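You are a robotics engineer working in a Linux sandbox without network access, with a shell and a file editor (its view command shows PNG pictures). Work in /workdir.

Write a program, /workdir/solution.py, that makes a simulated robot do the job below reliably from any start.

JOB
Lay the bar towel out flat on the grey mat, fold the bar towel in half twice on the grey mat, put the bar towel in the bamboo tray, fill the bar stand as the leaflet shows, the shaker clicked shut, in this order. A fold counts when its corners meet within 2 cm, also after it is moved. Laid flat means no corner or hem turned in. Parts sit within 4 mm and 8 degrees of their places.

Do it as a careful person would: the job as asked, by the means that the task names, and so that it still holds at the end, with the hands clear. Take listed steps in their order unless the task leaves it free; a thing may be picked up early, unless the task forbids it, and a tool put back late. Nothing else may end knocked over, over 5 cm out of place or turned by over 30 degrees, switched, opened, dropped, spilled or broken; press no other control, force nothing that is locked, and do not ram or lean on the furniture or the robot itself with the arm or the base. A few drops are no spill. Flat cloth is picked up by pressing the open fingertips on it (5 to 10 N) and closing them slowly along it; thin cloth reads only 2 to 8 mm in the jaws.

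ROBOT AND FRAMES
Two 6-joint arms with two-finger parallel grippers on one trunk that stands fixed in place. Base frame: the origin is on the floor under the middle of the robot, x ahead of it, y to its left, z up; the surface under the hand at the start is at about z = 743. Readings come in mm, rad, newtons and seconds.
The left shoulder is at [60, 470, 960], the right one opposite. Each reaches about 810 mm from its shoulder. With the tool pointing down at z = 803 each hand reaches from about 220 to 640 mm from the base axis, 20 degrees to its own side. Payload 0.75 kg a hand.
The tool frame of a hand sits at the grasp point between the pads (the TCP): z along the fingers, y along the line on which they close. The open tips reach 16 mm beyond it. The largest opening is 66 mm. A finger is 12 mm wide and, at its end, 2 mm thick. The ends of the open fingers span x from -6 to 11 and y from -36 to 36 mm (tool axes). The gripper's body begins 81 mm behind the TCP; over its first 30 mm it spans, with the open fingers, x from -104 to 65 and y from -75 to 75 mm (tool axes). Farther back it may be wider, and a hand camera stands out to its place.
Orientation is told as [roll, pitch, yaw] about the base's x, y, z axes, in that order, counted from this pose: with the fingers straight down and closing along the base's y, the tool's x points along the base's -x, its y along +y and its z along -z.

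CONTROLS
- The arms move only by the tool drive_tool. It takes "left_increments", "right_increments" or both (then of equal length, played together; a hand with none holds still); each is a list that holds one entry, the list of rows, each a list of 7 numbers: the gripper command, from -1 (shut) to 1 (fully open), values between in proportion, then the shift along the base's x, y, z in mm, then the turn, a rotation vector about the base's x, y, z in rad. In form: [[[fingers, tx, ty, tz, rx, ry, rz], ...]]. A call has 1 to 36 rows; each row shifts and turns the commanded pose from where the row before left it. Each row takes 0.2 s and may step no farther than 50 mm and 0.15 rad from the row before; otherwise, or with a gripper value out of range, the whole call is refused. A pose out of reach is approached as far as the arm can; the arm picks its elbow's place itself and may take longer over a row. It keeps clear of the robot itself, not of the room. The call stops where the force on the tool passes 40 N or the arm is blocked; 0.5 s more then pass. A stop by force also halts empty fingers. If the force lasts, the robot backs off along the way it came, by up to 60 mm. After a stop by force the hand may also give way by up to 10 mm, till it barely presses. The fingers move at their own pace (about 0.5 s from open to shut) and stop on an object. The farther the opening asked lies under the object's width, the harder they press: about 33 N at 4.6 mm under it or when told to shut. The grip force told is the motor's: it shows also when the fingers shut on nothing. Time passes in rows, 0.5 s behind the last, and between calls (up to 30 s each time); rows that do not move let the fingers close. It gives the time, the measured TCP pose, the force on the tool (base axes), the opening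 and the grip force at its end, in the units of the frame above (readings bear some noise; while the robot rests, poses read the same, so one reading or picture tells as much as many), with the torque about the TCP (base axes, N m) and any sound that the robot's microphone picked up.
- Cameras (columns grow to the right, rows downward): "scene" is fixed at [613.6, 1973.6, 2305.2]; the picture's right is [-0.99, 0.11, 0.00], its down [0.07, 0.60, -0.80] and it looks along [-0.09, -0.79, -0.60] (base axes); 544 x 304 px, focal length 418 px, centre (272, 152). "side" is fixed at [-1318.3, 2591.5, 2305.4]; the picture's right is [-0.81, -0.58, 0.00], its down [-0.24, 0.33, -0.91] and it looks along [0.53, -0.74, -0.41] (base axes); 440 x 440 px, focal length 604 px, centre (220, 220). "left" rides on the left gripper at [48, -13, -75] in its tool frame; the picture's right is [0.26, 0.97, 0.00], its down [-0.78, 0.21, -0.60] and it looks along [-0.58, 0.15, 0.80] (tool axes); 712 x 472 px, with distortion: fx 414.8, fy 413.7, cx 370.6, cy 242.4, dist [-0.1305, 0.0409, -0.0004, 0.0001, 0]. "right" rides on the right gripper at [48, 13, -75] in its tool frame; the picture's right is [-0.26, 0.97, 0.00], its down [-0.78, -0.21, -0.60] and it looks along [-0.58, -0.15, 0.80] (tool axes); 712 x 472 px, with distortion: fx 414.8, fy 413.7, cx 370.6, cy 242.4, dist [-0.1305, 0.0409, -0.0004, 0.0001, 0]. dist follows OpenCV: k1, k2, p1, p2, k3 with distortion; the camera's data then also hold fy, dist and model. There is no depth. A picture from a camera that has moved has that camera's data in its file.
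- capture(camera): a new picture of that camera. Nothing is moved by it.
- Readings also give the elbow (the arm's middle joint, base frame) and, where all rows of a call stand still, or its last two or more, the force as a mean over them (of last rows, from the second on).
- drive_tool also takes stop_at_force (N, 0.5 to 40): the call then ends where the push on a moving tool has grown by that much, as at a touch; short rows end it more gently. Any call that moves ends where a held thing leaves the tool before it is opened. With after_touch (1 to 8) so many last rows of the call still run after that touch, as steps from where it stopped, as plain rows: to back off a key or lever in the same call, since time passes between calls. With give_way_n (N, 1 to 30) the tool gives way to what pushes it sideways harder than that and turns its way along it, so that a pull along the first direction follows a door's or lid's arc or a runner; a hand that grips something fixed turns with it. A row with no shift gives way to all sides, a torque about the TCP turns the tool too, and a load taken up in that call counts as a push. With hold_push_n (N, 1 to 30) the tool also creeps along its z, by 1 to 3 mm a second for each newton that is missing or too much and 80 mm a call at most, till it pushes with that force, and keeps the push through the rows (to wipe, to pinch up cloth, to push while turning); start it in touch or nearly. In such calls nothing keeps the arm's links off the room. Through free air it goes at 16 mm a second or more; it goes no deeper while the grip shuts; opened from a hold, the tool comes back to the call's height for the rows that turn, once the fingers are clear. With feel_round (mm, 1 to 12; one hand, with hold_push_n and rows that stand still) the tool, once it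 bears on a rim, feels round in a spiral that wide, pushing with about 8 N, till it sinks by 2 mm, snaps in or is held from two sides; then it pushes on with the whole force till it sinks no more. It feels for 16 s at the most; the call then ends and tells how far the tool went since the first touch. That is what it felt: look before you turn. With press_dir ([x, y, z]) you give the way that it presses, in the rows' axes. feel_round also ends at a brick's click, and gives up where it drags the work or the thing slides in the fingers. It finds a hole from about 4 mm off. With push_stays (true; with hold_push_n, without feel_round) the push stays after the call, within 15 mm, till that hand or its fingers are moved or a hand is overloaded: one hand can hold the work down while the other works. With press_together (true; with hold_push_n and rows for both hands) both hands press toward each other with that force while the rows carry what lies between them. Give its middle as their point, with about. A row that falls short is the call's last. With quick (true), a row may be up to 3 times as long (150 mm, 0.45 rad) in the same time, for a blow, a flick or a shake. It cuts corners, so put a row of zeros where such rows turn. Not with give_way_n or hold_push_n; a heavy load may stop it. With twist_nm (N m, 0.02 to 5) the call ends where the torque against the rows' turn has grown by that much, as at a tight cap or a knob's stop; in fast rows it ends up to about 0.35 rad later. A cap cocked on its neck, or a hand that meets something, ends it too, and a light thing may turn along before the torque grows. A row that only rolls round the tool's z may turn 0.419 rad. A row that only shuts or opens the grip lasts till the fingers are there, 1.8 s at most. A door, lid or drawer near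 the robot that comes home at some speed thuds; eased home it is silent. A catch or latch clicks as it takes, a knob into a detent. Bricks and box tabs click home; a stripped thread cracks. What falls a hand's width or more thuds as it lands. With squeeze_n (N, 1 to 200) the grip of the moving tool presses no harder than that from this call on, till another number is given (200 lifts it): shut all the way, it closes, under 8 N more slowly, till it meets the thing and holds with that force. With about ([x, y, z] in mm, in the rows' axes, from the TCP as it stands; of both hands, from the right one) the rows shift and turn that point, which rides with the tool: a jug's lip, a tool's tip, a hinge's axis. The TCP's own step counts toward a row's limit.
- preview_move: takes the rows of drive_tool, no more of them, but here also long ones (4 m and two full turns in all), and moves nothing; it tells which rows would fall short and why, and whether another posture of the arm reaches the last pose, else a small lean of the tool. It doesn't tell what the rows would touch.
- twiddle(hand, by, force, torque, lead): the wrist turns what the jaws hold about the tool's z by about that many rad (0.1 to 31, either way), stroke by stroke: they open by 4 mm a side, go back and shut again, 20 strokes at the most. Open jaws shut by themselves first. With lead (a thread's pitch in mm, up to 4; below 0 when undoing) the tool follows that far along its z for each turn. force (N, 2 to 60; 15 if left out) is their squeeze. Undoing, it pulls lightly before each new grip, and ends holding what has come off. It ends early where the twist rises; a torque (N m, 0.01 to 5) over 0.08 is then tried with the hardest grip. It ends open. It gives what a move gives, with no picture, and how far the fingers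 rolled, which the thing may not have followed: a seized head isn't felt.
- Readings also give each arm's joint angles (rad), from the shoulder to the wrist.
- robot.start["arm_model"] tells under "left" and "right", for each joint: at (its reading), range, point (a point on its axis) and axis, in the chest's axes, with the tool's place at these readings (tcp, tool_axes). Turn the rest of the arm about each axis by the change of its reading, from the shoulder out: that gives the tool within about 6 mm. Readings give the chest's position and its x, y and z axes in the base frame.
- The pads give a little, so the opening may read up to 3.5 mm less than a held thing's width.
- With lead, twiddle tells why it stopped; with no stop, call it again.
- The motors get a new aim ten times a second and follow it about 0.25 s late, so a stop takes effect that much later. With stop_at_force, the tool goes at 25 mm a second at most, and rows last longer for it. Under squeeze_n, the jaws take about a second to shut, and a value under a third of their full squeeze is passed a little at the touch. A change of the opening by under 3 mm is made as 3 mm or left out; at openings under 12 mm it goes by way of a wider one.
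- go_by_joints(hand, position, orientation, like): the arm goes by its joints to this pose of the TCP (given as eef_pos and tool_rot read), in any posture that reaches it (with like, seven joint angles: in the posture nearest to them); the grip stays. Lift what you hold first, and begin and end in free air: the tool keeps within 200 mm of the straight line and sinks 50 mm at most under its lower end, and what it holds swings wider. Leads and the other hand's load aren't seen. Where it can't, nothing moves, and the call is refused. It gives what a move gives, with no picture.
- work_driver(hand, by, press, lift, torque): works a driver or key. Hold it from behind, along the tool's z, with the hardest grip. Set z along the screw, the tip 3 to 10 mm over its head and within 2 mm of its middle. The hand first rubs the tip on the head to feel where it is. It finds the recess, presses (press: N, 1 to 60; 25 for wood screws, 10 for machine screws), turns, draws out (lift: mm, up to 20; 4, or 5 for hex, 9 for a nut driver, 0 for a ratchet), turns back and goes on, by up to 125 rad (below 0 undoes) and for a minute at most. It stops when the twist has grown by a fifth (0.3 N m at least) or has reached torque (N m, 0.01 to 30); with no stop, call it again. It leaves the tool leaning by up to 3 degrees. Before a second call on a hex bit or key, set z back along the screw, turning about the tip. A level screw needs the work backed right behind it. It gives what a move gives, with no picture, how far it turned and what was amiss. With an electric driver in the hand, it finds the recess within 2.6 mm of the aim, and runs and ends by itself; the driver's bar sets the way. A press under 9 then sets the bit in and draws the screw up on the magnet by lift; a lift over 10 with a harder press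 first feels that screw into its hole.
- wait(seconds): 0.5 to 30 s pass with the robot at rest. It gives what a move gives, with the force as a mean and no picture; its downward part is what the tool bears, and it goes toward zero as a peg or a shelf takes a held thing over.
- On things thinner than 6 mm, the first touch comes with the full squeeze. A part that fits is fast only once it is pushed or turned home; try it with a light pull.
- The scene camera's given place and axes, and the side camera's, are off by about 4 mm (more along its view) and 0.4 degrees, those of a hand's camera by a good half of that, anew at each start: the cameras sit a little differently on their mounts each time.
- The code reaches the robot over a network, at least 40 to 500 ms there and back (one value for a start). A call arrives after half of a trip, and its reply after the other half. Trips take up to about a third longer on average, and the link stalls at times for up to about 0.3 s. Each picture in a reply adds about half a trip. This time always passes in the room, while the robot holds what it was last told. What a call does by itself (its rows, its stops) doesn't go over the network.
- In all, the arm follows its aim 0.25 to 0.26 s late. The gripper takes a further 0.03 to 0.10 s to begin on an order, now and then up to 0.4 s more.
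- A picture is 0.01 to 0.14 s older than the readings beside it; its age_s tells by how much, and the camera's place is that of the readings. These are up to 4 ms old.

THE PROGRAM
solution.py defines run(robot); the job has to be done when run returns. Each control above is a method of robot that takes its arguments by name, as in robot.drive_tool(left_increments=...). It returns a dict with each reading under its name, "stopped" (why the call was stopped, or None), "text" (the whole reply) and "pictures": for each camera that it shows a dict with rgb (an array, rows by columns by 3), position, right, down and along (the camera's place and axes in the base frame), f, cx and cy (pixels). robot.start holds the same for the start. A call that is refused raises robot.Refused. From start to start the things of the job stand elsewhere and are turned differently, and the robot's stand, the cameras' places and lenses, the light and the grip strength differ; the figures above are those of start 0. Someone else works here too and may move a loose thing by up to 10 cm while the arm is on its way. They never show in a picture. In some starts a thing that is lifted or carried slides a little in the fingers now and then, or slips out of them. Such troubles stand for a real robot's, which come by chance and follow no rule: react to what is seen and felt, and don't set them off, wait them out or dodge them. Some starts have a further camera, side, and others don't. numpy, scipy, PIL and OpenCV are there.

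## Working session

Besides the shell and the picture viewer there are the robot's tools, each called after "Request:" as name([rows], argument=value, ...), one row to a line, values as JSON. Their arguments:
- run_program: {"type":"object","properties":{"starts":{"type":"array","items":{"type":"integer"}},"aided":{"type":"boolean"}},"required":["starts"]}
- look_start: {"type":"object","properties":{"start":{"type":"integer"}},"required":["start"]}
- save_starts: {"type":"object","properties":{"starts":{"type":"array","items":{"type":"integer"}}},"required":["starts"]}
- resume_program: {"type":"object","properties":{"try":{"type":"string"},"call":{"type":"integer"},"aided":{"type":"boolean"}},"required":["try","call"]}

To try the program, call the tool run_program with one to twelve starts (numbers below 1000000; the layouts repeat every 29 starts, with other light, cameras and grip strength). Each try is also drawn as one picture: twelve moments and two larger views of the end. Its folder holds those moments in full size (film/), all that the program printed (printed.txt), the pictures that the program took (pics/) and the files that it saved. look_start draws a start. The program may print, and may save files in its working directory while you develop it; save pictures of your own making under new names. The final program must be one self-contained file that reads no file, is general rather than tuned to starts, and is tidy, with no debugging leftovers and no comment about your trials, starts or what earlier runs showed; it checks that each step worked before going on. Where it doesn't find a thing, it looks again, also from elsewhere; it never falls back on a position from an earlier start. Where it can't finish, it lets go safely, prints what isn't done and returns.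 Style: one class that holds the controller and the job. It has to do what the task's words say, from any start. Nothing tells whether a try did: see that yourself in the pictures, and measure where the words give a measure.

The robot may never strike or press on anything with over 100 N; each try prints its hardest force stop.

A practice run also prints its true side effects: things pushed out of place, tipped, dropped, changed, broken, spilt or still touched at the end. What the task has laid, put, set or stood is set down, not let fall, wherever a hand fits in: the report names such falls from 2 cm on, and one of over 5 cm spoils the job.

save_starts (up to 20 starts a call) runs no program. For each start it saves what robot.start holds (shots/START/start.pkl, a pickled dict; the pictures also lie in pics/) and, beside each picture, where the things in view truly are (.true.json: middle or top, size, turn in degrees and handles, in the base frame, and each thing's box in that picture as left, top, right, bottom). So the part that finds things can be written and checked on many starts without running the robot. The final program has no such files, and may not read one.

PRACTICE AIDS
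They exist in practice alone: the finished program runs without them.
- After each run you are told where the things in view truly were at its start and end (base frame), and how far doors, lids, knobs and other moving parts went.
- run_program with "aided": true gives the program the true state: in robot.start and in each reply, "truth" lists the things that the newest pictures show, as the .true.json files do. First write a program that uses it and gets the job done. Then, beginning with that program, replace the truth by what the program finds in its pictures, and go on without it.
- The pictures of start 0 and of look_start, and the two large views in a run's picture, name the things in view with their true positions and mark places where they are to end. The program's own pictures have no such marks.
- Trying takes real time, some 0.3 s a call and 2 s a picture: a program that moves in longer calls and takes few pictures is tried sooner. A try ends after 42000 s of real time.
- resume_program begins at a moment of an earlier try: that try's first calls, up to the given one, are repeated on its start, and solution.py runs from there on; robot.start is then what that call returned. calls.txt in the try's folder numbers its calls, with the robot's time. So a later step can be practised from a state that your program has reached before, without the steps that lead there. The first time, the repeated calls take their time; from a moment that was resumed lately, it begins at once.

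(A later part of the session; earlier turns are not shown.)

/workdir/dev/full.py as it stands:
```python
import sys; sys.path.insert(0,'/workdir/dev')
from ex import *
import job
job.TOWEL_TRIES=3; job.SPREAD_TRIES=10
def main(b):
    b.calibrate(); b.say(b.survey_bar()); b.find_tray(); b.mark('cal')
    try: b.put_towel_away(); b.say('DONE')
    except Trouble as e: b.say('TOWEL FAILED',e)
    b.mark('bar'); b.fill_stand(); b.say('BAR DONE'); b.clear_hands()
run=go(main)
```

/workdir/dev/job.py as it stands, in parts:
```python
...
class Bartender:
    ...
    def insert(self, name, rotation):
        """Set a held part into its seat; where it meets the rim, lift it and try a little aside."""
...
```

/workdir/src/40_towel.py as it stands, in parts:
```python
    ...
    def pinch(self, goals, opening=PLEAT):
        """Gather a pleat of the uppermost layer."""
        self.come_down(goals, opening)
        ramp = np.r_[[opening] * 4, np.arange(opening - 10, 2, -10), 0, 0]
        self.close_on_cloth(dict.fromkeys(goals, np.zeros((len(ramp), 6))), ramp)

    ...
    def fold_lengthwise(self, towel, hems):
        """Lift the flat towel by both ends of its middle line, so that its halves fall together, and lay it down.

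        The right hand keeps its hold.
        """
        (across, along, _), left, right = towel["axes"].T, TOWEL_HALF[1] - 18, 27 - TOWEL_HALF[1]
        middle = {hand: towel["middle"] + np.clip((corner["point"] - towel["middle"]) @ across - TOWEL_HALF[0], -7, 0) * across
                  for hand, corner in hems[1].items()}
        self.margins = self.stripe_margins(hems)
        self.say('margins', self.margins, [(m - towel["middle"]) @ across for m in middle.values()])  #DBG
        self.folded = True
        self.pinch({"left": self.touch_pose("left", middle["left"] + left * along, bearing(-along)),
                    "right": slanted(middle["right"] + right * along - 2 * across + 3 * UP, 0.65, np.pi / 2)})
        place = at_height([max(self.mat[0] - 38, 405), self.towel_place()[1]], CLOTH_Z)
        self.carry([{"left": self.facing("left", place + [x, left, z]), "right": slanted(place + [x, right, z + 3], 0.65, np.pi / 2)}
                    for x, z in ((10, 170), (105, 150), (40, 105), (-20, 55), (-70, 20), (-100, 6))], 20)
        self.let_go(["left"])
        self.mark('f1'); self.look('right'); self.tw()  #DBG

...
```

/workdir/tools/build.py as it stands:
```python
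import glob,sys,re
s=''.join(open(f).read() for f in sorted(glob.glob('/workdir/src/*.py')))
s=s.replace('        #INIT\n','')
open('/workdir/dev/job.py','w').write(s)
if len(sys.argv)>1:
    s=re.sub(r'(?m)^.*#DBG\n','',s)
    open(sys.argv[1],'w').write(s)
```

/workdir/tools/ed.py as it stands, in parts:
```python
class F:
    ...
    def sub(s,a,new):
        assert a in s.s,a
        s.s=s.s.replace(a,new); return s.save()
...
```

```bash
cd /workdir && cat tools/ed.py; grep -n "def slow_closing" -A5 src/05_funcs.py; python3 - <<'E'
import sys; sys.path.insert(0,'tools')
from ed import F
f=F('40_towel.py')
f.sub("ramp = np.r_[[opening] * 4, np.arange(opening - 10, 2, -10), 0, 0]","ramp = np.r_[[opening] * 4, np.arange(opening - 4, 31, -4), 26, 20, 12, 0, 0]")
f.sub("TOWEL_HALF[1] - 18, 27 - TOWEL_HALF[1]","TOWEL_HALF[1] - 22, 27 - TOWEL_HALF[1]")
E
grep -n "ramp = \|27 - TOWEL" src/40_towel.py
```

```text
class F:
    def __init__(s,p): s.p='/workdir/src/'+p; s.s=open(s.p).read()
    def rep(s,a,b,new):
        i=s.s.index(a); j=s.s.index(b,i+1) if b else len(s.s); s.s=s.s[:i]+new+s.s[j:]; return s.save()
    def sub(s,a,new):
        assert a in s.s,a
        s.s=s.s.replace(a,new); return s.save()
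    def save(s): open(s.p,'w').write(s.s); return s
244:def slow_closing(opening):
245-    return np.r_[[opening] * 6, np.arange(opening - 7, 5, -7), 0, 0]
246-
247-
248-def edge_pose(point, inward, rotation, thickness, opening):
249-    """A pose with the inner fingertip at a point on cloth of some thickness, and the outer one down on the mat."""
81:        ramp = np.r_[[opening] * 4, np.arange(opening - 4, 31, -4), 26, 20, 12, 0, 0]
324:        (across, along, _), left, right = towel["axes"].T, TOWEL_HALF[1] - 22, 27 - TOWEL_HALF[1]
```

```bash
cd /workdir && cat src/30_cloth_vision.py
```

```text
    # ------------------------------------------------------------------ seeing the towel

    def look_at(self, hand, target, heading, distance=450.0):
        """A picture of a place, as steeply from above as the arm allows, between its open fingers."""
        for lean in np.arange(-0.1, 0.95, 0.1):
            pose = self.viewing_pose(hand, target, attitude(heading, lean), distance)
            if self.reach(hand, pose) is not None:
                break
        self.opening[hand] = FULL_OPENING
        self.swing({hand: pose})
        return self.look(hand)

    def see_towel(self, view):
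        """Add to a view what it shows of the towel on the table: its patch of the chart and its outline's corners."""
        seen = view["seen"] = chart(view, ~self.finger_shadow[view["hand"]], CLOTH_Z) > 0.99
        view["tint"] = np.minimum(chart(view, magenta(view["rgb"]), CLOTH_Z), 0.5)
        least = np.interp(chart(view, view["rgb"][..., 1], CLOTH_Z), [140, 210], [0.33, 0.2])
        purple = grow(grow((view["tint"] > least) & seen, -1), 1)
        towel = view["towel"] = ndimage.binary_fill_holes(largest_patch(grow(grow(purple, 9), -9)))
        view.update(middle=None, corners=[])
        if towel.sum() > 1500:
            view["middle"] = chart_points(np.argwhere(towel), CLOTH_Z).mean(0)
            view["outline"] = outline(towel, CLOTH_Z)
            view["free"] = on_chart(grow(seen, -4), view["outline"]) > 0.5
            view["corners"] = list(self.outline_corners(view))
        return view

    @staticmethod
    def outline_corners(view):
        """The towel's own corners, lying flat, score high: square, straight, with a stripe along one side."""
        points = view["outline"]
        ahead, behind = np.roll(points, -22, 0) - points, np.roll(points, 22, 0) - points
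        angles = (bearing(behind.T) - bearing(ahead.T)) % (2 * np.pi)
        sharpest = (angles < 2.4) & (angles == ndimage.minimum_filter1d(angles, 31, mode="wrap"))
        for i in np.flatnonzero(sharpest & ndimage.minimum_filter1d(view["free"], 41, mode="wrap")):
            lines = [fit_line(points[(i + way * np.arange(5, 35)) % len(points)]) for way in (1, -1)]
            middles, sides, scatter = map(np.array, zip(*lines))
            point = meet(middles, sides)[0]
            point = point if norm(point - points[i]) < 6 else points[i]
            steps = np.arange(4.0, 38.0)[:, None]
            patch = on_chart(view["tint"], point + steps[:, None] * sides[0] + steps * sides[1])
            likeness, long, margin = max(
                (correlation(turned, -np.exp(-((steps.T - margin - off) / 4.5) ** 2) + 0 * steps), long, margin)
                for long, turned in enumerate((patch, patch.T)) for margin in STRIPE_MARGINS for off in (-1, 0, 1))
            yield {"point": point, "inward": turn(angles[i] / 2 * UP) @ unit(ahead[i]), "long": sides[long],
                   "short": sides[1 - long], "margin": margin,
                   "like": likeness, "cos": sides[0] @ sides[1], "scatter": scatter,  #DBG
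                   "score": likeness - abs(sides[0] @ sides[1]) / 2 - scatter.max() / 6}

    @staticmethod
    def open_length(view, corner):
        """How far from a corner, along its hems, the stripes show that the towel lies flat and uncovered."""
        for length in range(40, 100, 5):
            depth = np.arange(5.0, length - 5)
            points = corner["point"] + np.outer(depth, corner["short"]) + np.outer(length - depth, corner["long"])
            off = (depth - corner["margin"] + 25 + np.arange(-3, 4)[:, None] * length / 80) % STRIPE_PITCH - 25
            if max(correlation(on_chart(view["tint"], points), -np.exp(-(row / 4.5) ** 2)) for row in off) < 0.6:
                break
        return length

    @staticmethod
    def stripe_direction(view, around, radius):
        """The way that the towel's stripes mostly run near a point."""
        cells = np.argwhere(grow(view["towel"], -5))
        cells = tuple(cells[norm(chart_points(cells, around[2]) - around) < radius].T)
        slope = [ndimage.gaussian_filter(view["tint"], 2, order)[cells] for order in ((1, 0), (0, 1))]
        return compass(np.angle(((slope[0] + 1j * slope[1]) ** 2).sum()) / 2 + np.pi / 2)

    def find_towel(self):
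        """A view that has the towel in its middle, wherever on the table it lies."""
        for x, y, heading in ((-30, -120, 1.3), (160, -360, 0.1), (0, 100, 1.3), (-40, -400, -0.3), (220, -100, 0.7),
                              (200, -560, -0.3)):
            view = self.see_towel(self.look_at("right", self.mat + [x, y, 0], heading))
            if view["middle"] is not None:
                beside = view["middle"][1] < self.mat[1] - 270
                heading = self.outward("right", view["middle"]) if beside else 1.3
                view = self.see_towel(self.look_at("right", view["middle"], heading))
            if view["middle"] is not None:
                return view
        raise Trouble("the towel is not to be seen")

    def measure_towel(self, views):
        """How the towel lies, from two views from opposite sides: its rectangle, and how far each corner falls short."""
        one, other = views
        covered = (one["towel"] | ~one["seen"]) & (other["towel"] | ~other["seen"]) & (one["towel"] | other["towel"])
        if covered.sum() < 3000:
            return None
        points = chart_points(np.argwhere(covered), CLOTH_Z)
        middle, axes, size = rectangle(points)
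        blunt = size.sum() / 2 - ((points - middle) @ axes @ [[1, 1, -1, -1], [1, -1, 1, -1], [0, 0, 0, 0]]).max(0)
        self.say('RECT', size.round(), blunt.max().round()); self.tw()  #DBG
        return {"points": points, "middle": middle, "axes": axes, "size": size, "blunt": blunt, "views": views,
                "corner": middle + axes[:, :2] @ size / 2}

    @staticmethod
    def stripe_end(view, towel):
        """How far inside a folded towel's far side and left end the outer stripe of its top layer breaks off."""
        across, along, _ = ((towel["points"] - towel["corner"]) @ towel["axes"]).T
        points = towel["corner"] + (np.dstack(np.mgrid[-50:20, -92:23]) + [0, along[across > -50].max()]) @ towel["axes"].T[:2]
        tint, inside = on_chart(view["tint"], points), grow(on_chart(view["towel"], points) > 0.5, -2)
        white = ndimage.gaussian_filter1d(np.clip(1 - tint / np.percentile(tint, 80), 0, 1) * inside, 2, 0)
        track = [white[:, 3].argmax()] * 6
        for column in white.T[6:]:
            low = max(track[-5] - 2, 0)
            if column[low:low + 5].max() < 0.6 * white[track[0], 3]:
                break
            track.append(low + column[low:low + 5].argmax())
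        return 50 - track[-5], 92 - len(track)

    def check_fold(self, towel, size, within, margin):
        """Pass on a folded towel whose outline and top layer leave no room for corners that lie apart."""
        if towel is None or (np.abs(towel["size"] - size) > within).any() or towel["blunt"].max() > 20:
            raise Trouble("the corners of the folded towel do not meet")
        shortfall = np.mean([self.stripe_end(view, towel) for view in towel["views"]], axis=0) - [margin, 0]
        self.say('short', shortfall.round().astype(int).tolist())  #DBG
        if norm(np.maximum(shortfall, 0)) > 13.5:
            raise Trouble("the top layer of the folded towel falls short")
        return towel

    def check_folds(self, towel):
        return self.check_fold(towel, TOWEL_HALF - [2, 3], 12, self.margins[-1])

    def inspect_corner(self, hand, place):
        """Look closely at the corner of the towel's outline that lies near a place."""
        corners = self.see_towel(self.look_at(hand, place - [0, SIDE[hand] * 10, 0], -SIDE[hand] * 1.2, 260))["corners"]
        return max((corner for corner in corners if norm(corner["point"] - place) < 70),
                   key=lambda corner: 30 * corner["score"] - norm(corner["point"] - place),
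                   default={"point": place, "score": -1.0, "margin": 0.0})

    def inspect_hems(self, towel):
        """The corners of the laid towel's near (-1) and far (1) hem, by hand."""
        points = towel["points"]
        return {way: {hand: self.inspect_corner(hand, points[(points @ towel["axes"] @ [way, SIDE[hand], 0]).argmax()])
                      for hand in HANDS} for way in (-1, 1)}

    @staticmethod
    def stripe_margins(hems):
        """How far the outer stripes lie from the near (-1) and the far (1) hem."""
        vote = sum(way * max(corner["score"], 0) * (corner["margin"] - np.mean(STRIPE_MARGINS))
                   for way, hem in hems.items() for corner in hem.values())
        return dict(zip((-1, 1) if vote > 0 else (1, -1), STRIPE_MARGINS))

    def lies_flat(self, towel, hems, within):
        """Whether the hems and all four corners lie where those of the whole towel belong, square on the mat."""
        points = np.array([corner["point"] for hem in hems.values() for corner in hem.values()])
        offsets = np.abs((points - points.mean(0)) @ towel["axes"])[:, :2] - TOWEL_HALF
        flaws = np.r_[offsets.ravel(), (towel["size"] - 2 * TOWEL_HALF) * [1.5, 1], 0.6 * towel["blunt"]]
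        self.say('flat?', [round(100 * c['score']) for h in hems.values() for c in h.values()], np.abs(offsets).max().round())  #DBG
        return np.abs(flaws).max() < within and (np.abs(points - self.mat)[:, :2] < MAT_HALF + 10).all()

    def find_edge(self, hand, corner, along, inward, inset):
        """The point on a straight side of the towel at some distance from a corner of its outline, from a close look."""
        view = self.see_towel(self.look_at(hand, corner + inset / 2 * along, -SIDE[hand] * 1.25, 280))
        if view["middle"] is not None:
            points = on_level(view, project(view, view["outline"][view["free"]]), CLOTH_Z + 1) - corner
            run, depth = (points[norm(points) < 150] @ np.c_[along, inward]).T
            end = run[depth < 70].min(initial=np.inf)
            side = depth[(np.abs(run - end - max(inset, 24)) < 12) & (depth < 70)]
            if len(side) > 5:
                return corner + (end + inset) * along + np.median(side) * inward
        raise Trouble("the towel's edge is not where it should be")

    def survey_mat(self):
        """Look at the mat from both sides. Tells how the towel lies."""
        goals = {}
        for hand in HANDS:
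            for back in range(0, 160, 8):
                goals[hand] = self.mat + [-75, SIDE[hand] * (320 + back), 370 - back / 3], attitude(-SIDE[hand] * np.pi / 2)
                if self.reach(hand, goals[hand]) is not None:
                    break
        self.opening = dict.fromkeys(HANDS, FULL_OPENING)
        self.swing(goals)
        return self.measure_towel([self.see_towel(self.look(hand)) for hand in HANDS])

    def survey_strip(self, begin, length):
        """Look at the strip's left part, which begins near a point. Tells the pose of its far left corner."""
        view = self.see_towel(self.look_at("left", at_height(begin + [0, length / 2, 0], CLOTH_Z), -1.45, 220 + 0.6 * length))
        view["towel"][:, :int(begin[1] - CHART_ORIGIN[1])] = False
        self.swing({"left": self.resting_pose("left")})
        strip = self.check_fold(self.measure_towel([view, view]), [TOWEL_HALF[0] - 2, length], [12, 45], self.margins[1])
        return strip["corner"], strip["axes"]

    def see_tray(self, view):
        """The best match in a view for the tray's rim, a thin bright line on wood: its strength, middle and yaw."""
        light = cv2.GaussianBlur(np.log(chart(view, view["rgb"][..., 1], TRAY_RIM_Z) + 15), (0, 0), 1.2)
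        wood = (view["rgb"][..., 0] > 1.2 * view["rgb"][..., 2]) & ~self.finger_shadow[view["hand"]]
        layers = np.dstack([light, chart(view, wood, TRAY_RIM_Z)])[::2, ::2]
        half = np.round((TRAY_HALF + 3) / 2).astype(int)
        matches = []
        for degrees in np.arange(-90, 90, 1.5):
            warp = cv2.getRotationMatrix2D((175, 125), -degrees, 1) + [[0, 0, 25], [0, 0, 75]]
            light, wood = np.moveaxis(cv2.warpAffine(layers, warp, (400, 400)), 2, 0)
            sides = []
            for axis in (0, 1):
                ridge = light - np.maximum(np.roll(light, 3, axis), np.roll(light, -3, axis))
                line = ndimage.uniform_filter1d(np.clip(ridge / 0.1, 0, 1) * wood, 2 * half[1 - axis] - 12, 1 - axis)
                sides += [np.roll(line, way * half[axis], axis) for way in (1, -1)]
            match = np.sort(sides, axis=0)[:3].mean(0)
            row, column = np.unravel_index(match.argmax(), match.shape)
            cell = 2 * cv2.invertAffineTransform(warp) @ [column, row, 1]
            matches.append((match.max(), chart_points(cell[None, ::-1], TRAY_Z)[0], np.radians(degrees)))
        return max(matches, key=lambda match: match[0])

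    def find_tray(self):
        """Note the pose of the tray's floor, with y along its long sides."""
        for x, y, heading in ((-60, -400, -0.5), (-60, -400, 0.6), (60, -420, 0.0), (-40, -520, -0.3), (0, -280, 0.6)):
            view = self.look_at("right", self.mat + [x, y, 0], heading, 480)
            strength, middle, yaw = self.see_tray(view)
            self.say('tray', strength, middle, yaw)  #DBG
            if strength > 0.3:
                self.tray = middle, turn(yaw * UP)
                return
        raise Trouble("the bamboo tray is not to be seen")

    def survey_tray(self):
        return self.measure_towel([self.see_towel(self.look_at("right", self.tray[0], heading, 330)) for heading in (-1.5, 1.5)])
```

```bash
cd /workdir && python3 tools/build.py && cp dev/full.py solution.py && cat dev/ex.py | head -60 && cat tools/ov.py
```

```text
from rig import *
def go(main,state=None):
    def run(robot):
        b=Rig(robot,state(robot) if callable(state) else state)
        try: main(b)
        except Exception: b.say(traceback.format_exc()[-700:])
        b.mark('end')
    return run
def st(run,name):
    def f(robot):
        s=int(re.search(r'start(\d+)',os.getcwd()).group(1))
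        return sorted(glob.glob(f'/workdir/runs/{run}_start{s}/state_*_{name}.pkl'))[-1]
    return f
def overview(b,hands=HANDS):
    g={}
    for h in hands:
        R=attitude(-SIDE[h]*1.57,0.0)
        p=b.mat+[-70,SIDE[h]*310,340]
        while b.reach(h,(p,R)) is None: p=p+[0,SIDE[h]*8,-3]
        g[h]=(p,R)
    b.opening={h:66 for h in HANDS}
    b.swing(g)
    vs=[b.see_towel(b.look(h)) for h in hands]; b.tw(); return vs
def tc(b): return b.corners()
def down(b,h,p,heading=None):
    heading=b.outward(h,p) if heading is None else heading
    q,R=b.touch_pose(h,at_height(p,744),heading)
    b.swing({h:(q+60*UP,R)}); b.glide({h:[(q+4*UP,R)]},25)
def hold(b,h,p,n=14):
    b.opening[h]=40; down(b,h,p); b.drive({h:np.zeros((4,6))},hold_push_n=n,press_dir=[0,0,-1],push_stays=True)
def wipe(b,h,p,q,n=2,w=0):
    b.opening[h]=w; down(b,h,p); b.drive({h:np.zeros((3,6))},hold_push_n=n,press_dir=[0,0,-1])
    e,R=b.touch_pose(h,at_height(q,b.tip(h)[2]),b.outward(h,q))
    b.glide({h:[(e,R)]},15,hold_push_n=n,press_dir=[0,0,-1]); b.say('wiped',b.tip(h)-q,b.force(h)); b.shift([h],50*UP)
def spread(b,hands,w,n=4):
    ramp=np.r_[[0]*4,np.arange(8,w,8),w,w]
    b.drive({h:np.zeros((len(ramp),6)) for h in hands},{h:ramp for h in hands},hold_push_n=n,press_dir=[0,0,-1])
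def closeups(b,idx):
    cs=tc(b)
    for h,i in idx: b.look_at(h,cs[i],b.outward(h,cs[i]),200)
def runno(): return int(re.search(r'runs/(\d+)',os.getcwd()).group(1))
def sv(b,n):
    views,pts=b.survey_mat(); m,a,s=rectangle(pts); b.say('RECT',n,m-b.mat,bearing(a[:,0]),s,len(pts)); b.mark(n); return views,m,a,s
def peek(b,h,target,heading,d=300):
    v=b.look_at(h,target,heading,d); b.tw(); return v
def edge_pinch(b,h,edge,inward,bite=36,w=50,roll=0.05,push=8,layers=2):
    side=np.sign(inward[1]); heading=bearing(inward)-side*np.pi/2
    point=at_height(edge+(bite-w/2)*inward,744.5)
    p,R=b.touch_pose(h,point,heading); T=turn(roll*np.cross(inward,UP))
    b.come_down({h:(point+T@(p-point),T@R)},w)
    ramp=np.r_[[w]*4,np.arange(w-8,2,-8),0,0]
    rows=np.outer(-np.diff(ramp,prepend=w)/2,np.r_[inward,0,0,0])
    if b.drive({h:rows},{h:ramp},hold_push_n=push,press_dir=[0,0,-1]): b.say('resend'); b.set_fingers([h],0,3)
    b.say('edge',b.gap(h),b.tip(h)-edge)
def tipped(b,h,tip,rot):
    axis=np.cross(compass(b.outward(h,tip)),UP)*[1,0.0,1]
    for t in np.arange(0,1.2,0.04):
        R=turn(t*unit(axis))@rot; p=tip-R@TIP
        if b.reach(h,(p+10*UP,R)) is not None and b.reach(h,(p,R)) is not None: return p,R
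def flip(b,m,a,end=148):
# ov.py RUN : one-line-ish overview per start
import sys,re,glob,numpy as np
for d in sorted(glob.glob(f'/workdir/runs/{sys.argv[1]}_start*')):
    o=[];T=None
    for l in open(d+'/out.txt'):
        m=re.match(r'\[(\d+)\] +(.*)',l.rstrip())
        if not m:
            if 'Error' in l: o.append(l.strip())
            continue
        n,t=m[1],m[2]
        if t.startswith('TRUE'): T=np.array(eval(t[5:t.index(']]')+2])); op=t[t.index(']]')+2:].split()[0]
        D=lambda: int(np.linalg.norm(T[:,None,:2]-T[None,:,:2],axis=-1).max()) if T is not None else -1
        if t.startswith('any corner'): o.append(f'{n}:A{t.split()[3]}')
        elif t.startswith('end len'): o.append('t%d'%float(t.split()[2]))
        elif t.startswith('flap'): o.append('W'+t.split()[1])
        elif t.startswith('MARK laid'): o.append('L')
        elif t.startswith('MARK flat'): o.append(f'{n}:FLAT({op if T is not None else ""})')
        elif t.startswith('short'): o.append(f'{n}:d{D()}{t[6:].replace(" ","")}')
        elif t.startswith('Trouble'): o.append(f'{n}!'+' '.join(t.split(':')[1].replace('the ','').split()[-5:])+'!')
        elif t.startswith(('DONE','TOWEL FAILED','BAR DONE')): o.append(t[:12]+'\n   ')
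    print(d.split('start')[1],' '.join(o).strip())
```

Request:
run_program(starts=[126,127,128,129,130,131,132,133,134,135,145,146], aided=true)

```text
start 126: the program ran to its end; ended at 724 s after 430 calls; force stops 0; side effects: none; picture: runs/097_start126/film.png
truly, at the start (base frame, mm): bar towel middle [662.0, -362.0, 759.0], its own corners [[685.0, -411.0, 743.0], [769.0, -362.0, 745.0], [746.0, -364.0, 790.0], [574.0, -445.0, 741.0]], 21% lying open; grey mat top [456.0, -30.0, 743.0], turned -90.0 degrees; towel tray top [392.0, -456.0, 746.0], turned -84.0 degrees; bamboo bar stand middle [593.0, 341.0, 755.0], turned -101.0 degrees; gold shaker tin middle [478.0, 426.0, 790.0], turned -110.0 degrees; gold jigger middle [294.0, 503.0, 777.0], turned 93.0 degrees; small bitters bottle middle [360.0, 346.0, 785.0], turned 105.0 degrees; wooden muddler middle [344.0, 284.0, 802.0], turned -74.0 degrees; gold strainer dome middle [440.0, 265.0, 764.0], turned 35.0 degrees; gold shaker cap middle [333.0, 210.0, 751.0], turned 11.0 degrees; bamboo tray middle [392.0, -456.0, 751.0], turned -84.0 degrees
truly, at the end (base frame, mm): bar towel middle [392.0, -456.0, 750.0], its own corners [[450.0, -361.0, 748.0], [448.0, -363.0, 747.0], [452.0, -370.0, 752.0], [448.0, -357.0, 749.0]], 26% lying open; grey mat top [456.0, -30.0, 743.0], turned -90.0 degrees; towel tray top [392.0, -458.0, 746.0], turned -84.0 degrees; bamboo bar stand middle [593.0, 341.0, 755.0], turned -101.0 degrees; gold shaker tin middle [608.0, 414.0, 798.0], turned -110.0 degrees; gold jigger middle [595.0, 350.0, 785.0], turned 152.0 degrees; small bitters bottle middle [585.0, 298.0, 793.0], turned -102.0 degrees; wooden muddler middle [577.0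, 253.0, 810.0], turned -134.0 degrees; gold strainer dome middle [608.0, 414.0, 865.0], turned 86.0 degrees; gold shaker cap middle [608.0, 414.0, 887.0], turned -38.0 degrees; bamboo tray middle [392.0, -458.0, 751.0], turned -84.0 degrees

start 127: the program ran to its end; ended at 693 s after 442 calls; force stops 0; side effects: none; picture: runs/097_start127/film.png
truly, at the start (base frame, mm): bar towel middle [650.0, -357.0, 762.0], its own corners [[675.0, -433.0, 741.0], [757.0, -393.0, 748.0], [674.0, -303.0, 741.0], [595.0, -428.0, 741.0]], 18% lying open; grey mat top [456.0, -30.0, 743.0], turned -90.0 degrees; towel tray top [388.0, -423.0, 746.0], turned -95.0 degrees; bamboo bar stand middle [594.0, 351.0, 755.0], turned -60.0 degrees; gold shaker tin middle [416.0, 327.0, 790.0], turned 157.0 degrees; gold jigger middle [312.0, 456.0, 777.0], turned 147.0 degrees; small bitters bottle middle [401.0, 407.0, 785.0], turned -33.0 degrees; wooden muddler middle [285.0, 332.0, 802.0], turned -114.0 degrees; gold strainer dome middle [419.0, 497.0, 764.0], turned 111.0 degrees; gold shaker cap middle [416.0, 228.0, 751.0], turned -117.0 degrees; bamboo tray middle [388.0, -423.0, 751.0], turned -95.0 degrees
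truly, at the end (base frame, mm): bar towel middle [391.0, -417.0, 750.0], its own corners [[460.0, -332.0, 749.0], [460.0, -333.0, 747.0], [466.0, -344.0, 750.0], [461.0, -326.0, 750.0]], 26% lying open; grey mat top [456.0, -30.0, 743.0], turned -90.0 degrees; towel tray top [388.0, -423.0, 746.0], turned -95.0 degrees; bamboo bar stand middle [594.0, 351.0, 755.0], turned -60.0 degrees; gold shaker tin middle [558.0, 415.0, 798.0], turned 178.0 degrees; gold jigger middle [591.0, 358.0, 785.0], turned -96.0 degrees; small bitters bottle middle [616.0, 313.0, 793.0], turned -62.0 degrees; wooden muddler middle [640.0, 274.0, 810.0], turned -133.0 degrees; gold strainer dome middle [558.0, 415.0, 865.0], turned 100.0 degrees; gold shaker cap middle [558.0, 415.0, 887.0], turned -93.0 degrees; bamboo tray middle [388.0, -423.0, 751.0], turned -95.0 degrees

start 128: the program ran to its end; ended at 850 s after 504 calls; force stops 0; side effects: none; picture: runs/097_start128/film.png
truly, at the start (base frame, mm): bar towel middle [618.0, -342.0, 762.0], its own corners [[626.0, -412.0, 741.0], [721.0, -370.0, 745.0], [711.0, -289.0, 757.0], [519.0, -365.0, 741.0]], 18% lying open; grey mat top [406.0, 20.0, 743.0], turned -90.0 degrees; towel tray top [343.0, -411.0, 746.0], turned -89.0 degrees; bamboo bar stand middle [589.0, 363.0, 755.0], turned -87.0 degrees; gold shaker tin middle [474.0, 308.0, 790.0], turned -176.0 degrees; gold jigger middle [275.0, 578.0, 777.0], turned 95.0 degrees; small bitters bottle middle [359.0, 334.0, 785.0], turned 52.0 degrees; wooden muddler middle [289.0, 446.0, 802.0], turned -124.0 degrees; gold strainer dome middle [389.0, 466.0, 764.0], turned 32.0 degrees; gold shaker cap middle [304.0, 512.0, 751.0], turned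 -111.0 degrees; bamboo tray middle [343.0, -411.0, 751.0], turned -89.0 degrees
truly, at the end (base frame, mm): bar towel middle [349.0, -426.0, 750.0], its own corners [[403.0, -332.0, 747.0], [390.0, -350.0, 748.0], [408.0, -334.0, 760.0], [409.0, -330.0, 749.0]], 26% lying open; grey mat top [406.0, 20.0, 743.0], turned -90.0 degrees; towel tray top [343.0, -411.0, 746.0], turned -89.0 degrees; bamboo bar stand middle [589.0, 364.0, 755.0], turned -87.0 degrees; gold shaker tin middle [586.0, 438.0, 798.0], turned -156.0 degrees; gold jigger middle [590.0, 370.0, 785.0], turned 161.0 degrees; small bitters bottle middle [593.0, 319.0, 793.0], turned -87.0 degrees; wooden muddler middle [593.0, 274.0, 810.0], turned -175.0 degrees; gold strainer dome middle [586.0, 438.0, 865.0], turned 22.0 degrees; bamboo tray middle [343.0, -411.0, 751.0], turned -89.0 degrees

start 129: the program ran to its end; ended at 1330 s after 736 calls; force stops 0; side effects: none; picture: runs/097_start129/film.png
truly, at the start (base frame, mm): bar towel middle [665.0, -334.0, 757.0], its own corners [[665.0, -408.0, 741.0], [767.0, -387.0, 762.0], [779.0, -312.0, 741.0], [558.0, -383.0, 741.0]], 22% lying open; grey mat top [456.0, 20.0, 743.0], turned -90.0 degrees; towel tray top [392.0, -389.0, 746.0], turned -89.0 degrees; bamboo bar stand middle [582.0, 377.0, 755.0], turned 119.0 degrees; gold shaker tin middle [398.0, 517.0, 790.0], turned -94.0 degrees; gold jigger middle [259.0, 232.0, 777.0], turned 132.0 degrees; small bitters bottle middle [332.0, 388.0, 785.0], turned -63.0 degrees; wooden muddler middle [344.0, 451.0, 802.0], turned -79.0 degrees; gold strainer dome middle [404.0, 315.0, 764.0], turned 91.0 degrees; gold shaker cap middle [319.0, 321.0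, 751.0], turned 10.0 degrees; bamboo tray middle [392.0, -389.0, 751.0], turned -89.0 degrees
truly, at the end (base frame, mm): bar towel middle [395.0, -410.0, 750.0], its own corners [[459.0, -320.0, 747.0], [445.0, -337.0, 748.0], [465.0, -322.0, 750.0], [467.0, -335.0, 750.0]], 26% lying open; grey mat top [456.0, 20.0, 743.0], turned -90.0 degrees; towel tray top [392.0, -389.0, 746.0], turned -89.0 degrees; bamboo bar stand middle [582.0, 377.0, 755.0], turned 119.0 degrees; gold shaker tin middle [620.0, 312.0, 798.0], turned -145.0 degrees; gold jigger middle [587.0, 370.0, 785.0], turned 120.0 degrees; small bitters bottle middle [562.0, 416.0, 793.0], turned 117.0 degrees; wooden muddler middle [540.0, 454.0, 810.0], turned -139.0 degrees; gold strainer dome middle [620.0, 312.0, 865.0], turned 60.0 degrees; gold shaker cap middle [620.0, 312.0, 887.0], turned -107.0 degrees; bamboo tray middle [392.0, -389.0, 751.0], turned -89.0 degrees

start 130: the program ran to its end; ended at 1103 s after 612 calls; force stops 0; side effects: none; picture: runs/097_start130/film.png
truly, at the start (base frame, mm): bar towel middle [628.0, -347.0, 762.0], its own corners [[639.0, -411.0, 741.0], [727.0, -353.0, 750.0], [697.0, -271.0, 741.0], [576.0, -418.0, 741.0]], 19% lying open; grey mat top [456.0, -30.0, 743.0], turned -90.0 degrees; towel tray top [386.0, -458.0, 746.0], turned -92.0 degrees; bamboo bar stand middle [602.0, 329.0, 755.0], turned 58.0 degrees; gold shaker tin middle [352.0, 472.0, 790.0], turned 76.0 degrees; gold jigger middle [411.0, 286.0, 777.0], turned -90.0 degrees; small bitters bottle middle [337.0, 249.0, 785.0], turned -60.0 degrees; wooden muddler middle [358.0, 394.0, 802.0], turned -81.0 degrees; gold strainer dome middle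 [453.0, 393.0, 764.0], turned 74.0 degrees; gold shaker cap middle [294.0, 359.0, 751.0], turned 117.0 degrees
truly, at the end (base frame, mm): bar towel middle [390.0, -458.0, 750.0], its own corners [[461.0, -377.0, 750.0], [453.0, -361.0, 756.0], [451.0, -370.0, 749.0], [452.0, -369.0, 747.0]], 27% lying open; grey mat top [456.0, -30.0, 743.0], turned -90.0 degrees; towel tray top [386.0, -458.0, 746.0], turned -92.0 degrees; bamboo bar stand middle [603.0, 329.0, 755.0], turned 58.0 degrees; gold shaker tin middle [565.0, 267.0, 798.0], turned -5.0 degrees; gold jigger middle [598.0, 322.0, 785.0], turned -156.0 degrees; small bitters bottle middle [627.0, 368.0, 793.0], turned 57.0 degrees; wooden muddler middle [650.0, 405.0, 810.0], turned -57.0 degrees; gold strainer dome middle [565.0, 267.0, 865.0], turned 103.0 degrees; gold shaker cap middle [565.0, 267.0, 887.0], turned 116.0 degrees; bamboo tray middle [386.0, -458.0, 751.0], turned -92.0 degrees

start 131: the program ran to its end; ended at 1586 s after 779 calls; force stops 0; side effects: none; picture: runs/097_start131/film.png
truly, at the start (base frame, mm): bar towel middle [577.0, -488.0, 761.0], its own corners [[611.0, -560.0, 741.0], [681.0, -503.0, 741.0], [658.0, -450.0, 742.0], [511.0, -578.0, 741.0]], 20% lying open; grey mat top [406.0, -80.0, 743.0], turned -90.0 degrees; towel tray top [356.0, -472.0, 746.0], turned -91.0 degrees; bamboo bar stand middle [551.0, 321.0, 755.0], turned -87.0 degrees; gold shaker tin middle [409.0, 382.0, 790.0], turned -158.0 degrees; gold jigger middle [336.0, 318.0, 777.0], turned 172.0 degrees; small bitters bottle middle [276.0, 428.0, 785.0], turned -103.0 degrees; wooden muddler middle [407.0, 236.0, 802.0], turned -87.0 degrees; gold strainer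 dome middle [340.0, 218.0, 764.0], turned 91.0 degrees; gold shaker cap middle [236.0, 205.0, 751.0], turned -177.0 degrees; bamboo tray middle [356.0, -472.0, 751.0], turned -91.0 degrees
truly, at the end (base frame, mm): bar towel middle [360.0, -477.0, 750.0], its own corners [[426.0, -392.0, 750.0], [425.0, -389.0, 748.0], [431.0, -404.0, 764.0], [426.0, -397.0, 761.0]], 27% lying open; grey mat top [406.0, -80.0, 743.0], turned -90.0 degrees; towel tray top [357.0, -478.0, 746.0], turned -91.0 degrees; bamboo bar stand middle [552.0, 321.0, 755.0], turned -86.0 degrees; gold shaker tin middle [548.0, 394.0, 798.0], turned -158.0 degrees; gold jigger middle [551.0, 330.0, 785.0], turned -66.0 degrees; small bitters bottle middle [555.0, 277.0, 793.0], turned -86.0 degrees; wooden muddler middle [456.0, 177.0, 752.0], turned 127.0 degrees; gold strainer dome middle [548.0, 394.0, 865.0], turned 120.0 degrees; gold shaker cap middle [548.0, 394.0, 887.0], turned -21.0 degrees; bamboo tray middle [357.0, -478.0, 751.0], turned -91.0 degrees

start 132: the program ran to its end; ended at 790 s after 439 calls; force stops 0; side effects: none; picture: runs/097_start132/film.png
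truly, at the start (base frame, mm): bar towel middle [637.0, -445.0, 764.0], its own corners [[690.0, -508.0, 741.0], [737.0, -447.0, 741.0], [686.0, -374.0, 741.0], [603.0, -541.0, 741.0]], 20% lying open; grey mat top [456.0, -30.0, 743.0], turned -90.0 degrees; towel tray top [396.0, -410.0, 746.0], turned -88.0 degrees; bamboo bar stand middle [570.0, 348.0, 755.0], turned -85.0 degrees; gold shaker tin middle [422.0, 498.0, 790.0], turned 27.0 degrees; gold jigger middle [288.0, 229.0, 777.0], turned 23.0 degrees; small bitters bottle middle [410.0, 276.0, 785.0], turned -48.0 degrees; wooden muddler middle [383.0, 361.0, 802.0], turned -112.0 degrees; gold strainer dome middle [305.0, 320.0, 764.0], turned -143.0 degrees; gold shaker cap middle [438.0, 417.0, 751.0], turned 154.0 degrees; bamboo tray middle [396.0, -410.0, 751.0], turned -88.0 degrees
truly, at the end (base frame, mm): bar towel middle [396.0, -414.0, 750.0], its own corners [[445.0, -316.0, 748.0], [443.0, -318.0, 747.0], [444.0, -318.0, 751.0], [442.0, -311.0, 749.0]], 26% lying open; grey mat top [456.0, -30.0, 743.0], turned -90.0 degrees; towel tray top [396.0, -411.0, 746.0], turned -88.0 degrees; bamboo bar stand middle [570.0, 348.0, 755.0], turned -85.0 degrees; gold shaker tin middle [563.0, 422.0, 798.0], turned 17.0 degrees; gold jigger middle [569.0, 356.0, 785.0], turned 162.0 degrees; small bitters bottle middle [575.0, 304.0, 793.0], turned -85.0 degrees; wooden muddler middle [578.0, 259.0, 810.0], turned -172.0 degrees; gold strainer dome middle [563.0, 422.0, 865.0], turned -155.0 degrees; gold shaker cap middle [563.0, 422.0, 887.0], turned -125.0 degrees; bamboo tray middle [396.0, -411.0, 751.0], turned -88.0 degrees

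start 133: the program ran to its end; ended at 944 s after 456 calls; force stops 0; side effects: none; picture: runs/097_start133/film.png
truly, at the start (base frame, mm): bar towel middle [609.0, -342.0, 760.0], its own corners [[611.0, -411.0, 742.0], [710.0, -365.0, 766.0], [672.0, -256.0, 741.0], [541.0, -413.0, 741.0]], 20% lying open; grey mat top [406.0, -30.0, 743.0], turned -90.0 degrees; towel tray top [338.0, -458.0, 746.0], turned -87.0 degrees; bamboo bar stand middle [532.0, 350.0, 755.0], turned -72.0 degrees; gold shaker tin middle [287.0, 490.0, 790.0], turned 93.0 degrees; gold jigger middle [262.0, 321.0, 777.0], turned -91.0 degrees; small bitters bottle middle [359.0, 367.0, 785.0], turned -136.0 degrees; wooden muddler middle [225.0, 385.0, 802.0], turned -88.0 degrees; gold strainer dome middle [379.0, 497.0, 764.0], turned -46.0 degrees; gold shaker cap middle [394.0, 255.0, 751.0], turned 43.0 degrees; bamboo tray middle [338.0, -458.0, 751.0], turned -87.0 degrees
truly, at the end (base frame, mm): bar towel middle [349.0, -455.0, 749.0], its own corners [[399.0, -360.0, 751.0], [400.0, -358.0, 749.0], [409.0, -368.0, 752.0], [407.0, -356.0, 752.0]], 27% lying open; grey mat top [406.0, -30.0, 743.0], turned -90.0 degrees; towel tray top [338.0, -458.0, 746.0], turned -87.0 degrees; bamboo bar stand middle [532.0, 350.0, 755.0], turned -72.0 degrees; gold shaker tin middle [511.0, 421.0, 798.0], turned 84.0 degrees; gold jigger middle [531.0, 358.0, 785.0], turned 59.0 degrees; small bitters bottle middle [547.0, 308.0, 793.0], turned -72.0 degrees; wooden muddler middle [560.0, 265.0, 810.0], turned -136.0 degrees; gold strainer dome middle [511.0, 421.0, 865.0], turned -56.0 degrees; gold shaker cap middle [511.0, 421.0, 887.0], turned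 64.0 degrees; bamboo tray middle [338.0, -458.0, 751.0], turned -87.0 degrees

start 134: the program ran to its end; ended at 1186 s after 644 calls; force stops 0; side effects: none; picture: runs/097_start134/film.png
truly, at the start (base frame, mm): bar towel middle [682.0, -431.0, 765.0], its own corners [[706.0, -460.0, 741.0], [779.0, -420.0, 741.0], [739.0, -387.0, 744.0], [640.0, -530.0, 741.0]], 19% lying open; grey mat top [456.0, -30.0, 743.0], turned -90.0 degrees; towel tray top [381.0, -436.0, 746.0], turned -94.0 degrees; bamboo bar stand middle [605.0, 379.0, 755.0], turned -107.0 degrees; gold shaker tin middle [408.0, 406.0, 790.0], turned 114.0 degrees; gold jigger middle [378.0, 308.0, 777.0], turned -118.0 degrees; small bitters bottle middle [387.0, 232.0, 785.0], turned 80.0 degrees; wooden muddler middle [298.0, 314.0, 802.0], turned -79.0 degrees; gold strainer dome middle [477.0, 312.0, 764.0], turned 25.0 degrees; gold shaker cap middle [290.0, 464.0, 751.0], turned 160.0 degrees; bamboo tray middle [381.0, -436.0, 751.0], turned -94.0 degrees
truly, at the end (base frame, mm): bar towel middle [389.0, -448.0, 750.0], its own corners [[463.0, -360.0, 749.0], [457.0, -369.0, 752.0], [458.0, -363.0, 747.0], [459.0, -365.0, 748.0]], 26% lying open; grey mat top [456.0, -30.0, 743.0], turned -90.0 degrees; towel tray top [382.0, -436.0, 746.0], turned -94.0 degrees; bamboo bar stand middle [605.0, 379.0, 755.0], turned -107.0 degrees; gold shaker tin middle [628.0, 450.0, 798.0], turned 124.0 degrees; gold jigger middle [609.0, 386.0, 785.0], turned -2.0 degrees; small bitters bottle middle [593.0, 338.0, 793.0], turned -107.0 degrees; wooden muddler middle [579.0, 294.0, 810.0], turned -138.0 degrees; gold strainer dome middle [628.0, 450.0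, 865.0], turned 45.0 degrees; gold shaker cap middle [628.0, 450.0, 887.0], turned 159.0 degrees; bamboo tray middle [382.0, -436.0, 751.0], turned -94.0 degrees

start 135: the program ran to its end; ended at 2379 s after 1218 calls; force stops 0; side effects: none; picture: runs/097_start135/film.png
truly, at the start (base frame, mm): bar towel middle [646.0, -349.0, 764.0], its own corners [[657.0, -407.0, 744.0], [748.0, -371.0, 746.0], [688.0, -294.0, 768.0], [567.0, -416.0, 741.0]], 17% lying open; grey mat top [456.0, -30.0, 743.0], turned -90.0 degrees; towel tray top [398.0, -415.0, 746.0], turned -88.0 degrees; bamboo bar stand middle [569.0, 314.0, 755.0], turned 117.0 degrees; gold shaker tin middle [406.0, 412.0, 790.0], turned 36.0 degrees; gold jigger middle [331.0, 254.0, 777.0], turned 169.0 degrees; small bitters bottle middle [531.0, 510.0, 785.0], turned -176.0 degrees; wooden muddler middle [314.0, 373.0, 802.0], turned -67.0 degrees; gold strainer dome middle [424.0, 258.0, 764.0], turned -106.0 degrees; gold shaker cap middle [333.0, 317.0, 751.0], turned -151.0 degrees; bamboo tray middle [398.0, -415.0, 751.0], turned -88.0 degrees
truly, at the end (base frame, mm): bar towel middle [395.0, -410.0, 751.0], its own corners [[450.0, -310.0, 762.0], [454.0, -327.0, 762.0], [448.0, -314.0, 753.0], [448.0, -322.0, 758.0]], 26% lying open; grey mat top [456.0, -30.0, 743.0], turned -90.0 degrees; towel tray top [398.0, -415.0, 746.0], turned -88.0 degrees; bamboo bar stand middle [569.0, 314.0, 755.0], turned 117.0 degrees; gold shaker tin middle [605.0, 248.0, 798.0], turned 27.0 degrees; gold jigger middle [575.0, 306.0, 785.0], turned 150.0 degrees; small bitters bottle middle [550.0, 353.0, 793.0], turned 118.0 degrees; wooden muddler middle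 [529.0, 392.0, 810.0], turned -107.0 degrees; gold strainer dome middle [605.0, 248.0, 865.0], turned -56.0 degrees; gold shaker cap middle [605.0, 248.0, 887.0], turned 114.0 degrees; bamboo tray middle [398.0, -415.0, 751.0], turned -88.0 degrees

start 145: the program ran to its end; ended at 645 s after 423 calls; force stops 0; side effects: none; picture: runs/097_start145/film.png
truly, at the start (base frame, mm): bar towel middle [674.0, -397.0, 763.0], its own corners [[721.0, -451.0, 752.0], [776.0, -385.0, 743.0], [745.0, -347.0, 758.0], [612.0, -490.0, 741.0]], 19% lying open; grey mat top [456.0, -30.0, 743.0], turned -90.0 degrees; towel tray top [392.0, -413.0, 746.0], turned -86.0 degrees; bamboo bar stand middle [597.0, 416.0, 755.0], turned 65.0 degrees; gold shaker tin middle [389.0, 514.0, 790.0], turned -4.0 degrees; gold jigger middle [357.0, 265.0, 777.0], turned -46.0 degrees; small bitters bottle middle [382.0, 429.0, 785.0], turned 95.0 degrees; wooden muddler middle [327.0, 443.0, 802.0], turned -121.0 degrees; gold strainer dome middle [447.0, 260.0, 764.0], turned -162.0 degrees; gold shaker cap middle [418.0, 361.0, 751.0], turned 12.0 degrees; bamboo tray middle [392.0, -413.0, 751.0], turned -86.0 degrees; leaflet middle [828.0, 170.0, 873.0], turned -88.0 degrees
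truly, at the end (base frame, mm): bar towel middle [388.0, -427.0, 750.0], its own corners [[445.0, -335.0, 748.0], [445.0, -333.0, 747.0], [446.0, -337.0, 752.0], [443.0, -327.0, 749.0]], 26% lying open; grey mat top [456.0, -30.0, 743.0], turned -90.0 degrees; towel tray top [392.0, -413.0, 746.0], turned -86.0 degrees; bamboo bar stand middle [597.0, 416.0, 755.0], turned 65.0 degrees; gold shaker tin middle [566.0, 349.0, 798.0], turned -14.0 degrees; gold jigger middle [594.0, 407.0, 785.0], turned -126.0 degrees; small bitters bottle middle [616.0, 455.0, 793.0], turned 65.0 degrees; wooden muddler middle [635.0, 496.0, 810.0], turned -71.0 degrees; gold strainer dome middle [566.0, 349.0, 865.0], turned -142.0 degrees; gold shaker cap middle [566.0, 349.0, 887.0], turned -20.0 degrees; bamboo tray middle [392.0, -413.0, 751.0], turned -86.0 degrees

start 146: the program ran to its end; ended at 703 s after 427 calls; force stops 0; side effects: none; picture: runs/097_start146/film.png
truly, at the start (base frame, mm): bar towel middle [650.0, -393.0, 761.0], its own corners [[687.0, -448.0, 741.0], [747.0, -376.0, 745.0], [728.0, -349.0, 749.0], [567.0, -476.0, 741.0]], 19% lying open; grey mat top [456.0, -30.0, 743.0], turned -90.0 degrees; towel tray top [389.0, -443.0, 746.0], turned -94.0 degrees; bamboo bar stand middle [540.0, 317.0, 755.0], turned -4.0 degrees; gold shaker tin middle [551.0, 453.0, 790.0], turned -63.0 degrees; gold jigger middle [271.0, 284.0, 777.0], turned -27.0 degrees; small bitters bottle middle [371.0, 284.0, 785.0], turned 106.0 degrees; wooden muddler middle [351.0, 413.0, 802.0], turned -104.0 degrees; gold strainer dome middle [380.0, 490.0, 764.0], turned -163.0 degrees; gold shaker cap middle [298.0, 353.0, 751.0], turned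 153.0 degrees; bamboo tray middle [389.0, -443.0, 751.0], turned -94.0 degrees
truly, at the end (base frame, mm): bar towel middle [387.0, -442.0, 750.0], its own corners [[443.0, -347.0, 748.0], [442.0, -349.0, 747.0], [450.0, -358.0, 759.0], [439.0, -341.0, 750.0]], 26% lying open; grey mat top [456.0, -30.0, 743.0], turned -90.0 degrees; towel tray top [389.0, -443.0, 746.0], turned -94.0 degrees; bamboo bar stand middle [541.0, 317.0, 755.0], turned -4.0 degrees; gold shaker tin middle [468.0, 321.0, 798.0], turned -82.0 degrees; gold jigger middle [534.0, 317.0, 785.0], turned -160.0 degrees; small bitters bottle middle [585.0, 314.0, 793.0], turned -5.0 degrees; wooden muddler middle [630.0, 310.0, 810.0], turned -104.0 degrees; gold strainer dome middle [468.0, 321.0, 865.0], turned -94.0 degrees; gold shaker cap middle [468.0, 321.0, 887.0], turned -148.0 degrees; bamboo tray middle [389.0, -443.0, 751.0], turned -94.0 degrees
```

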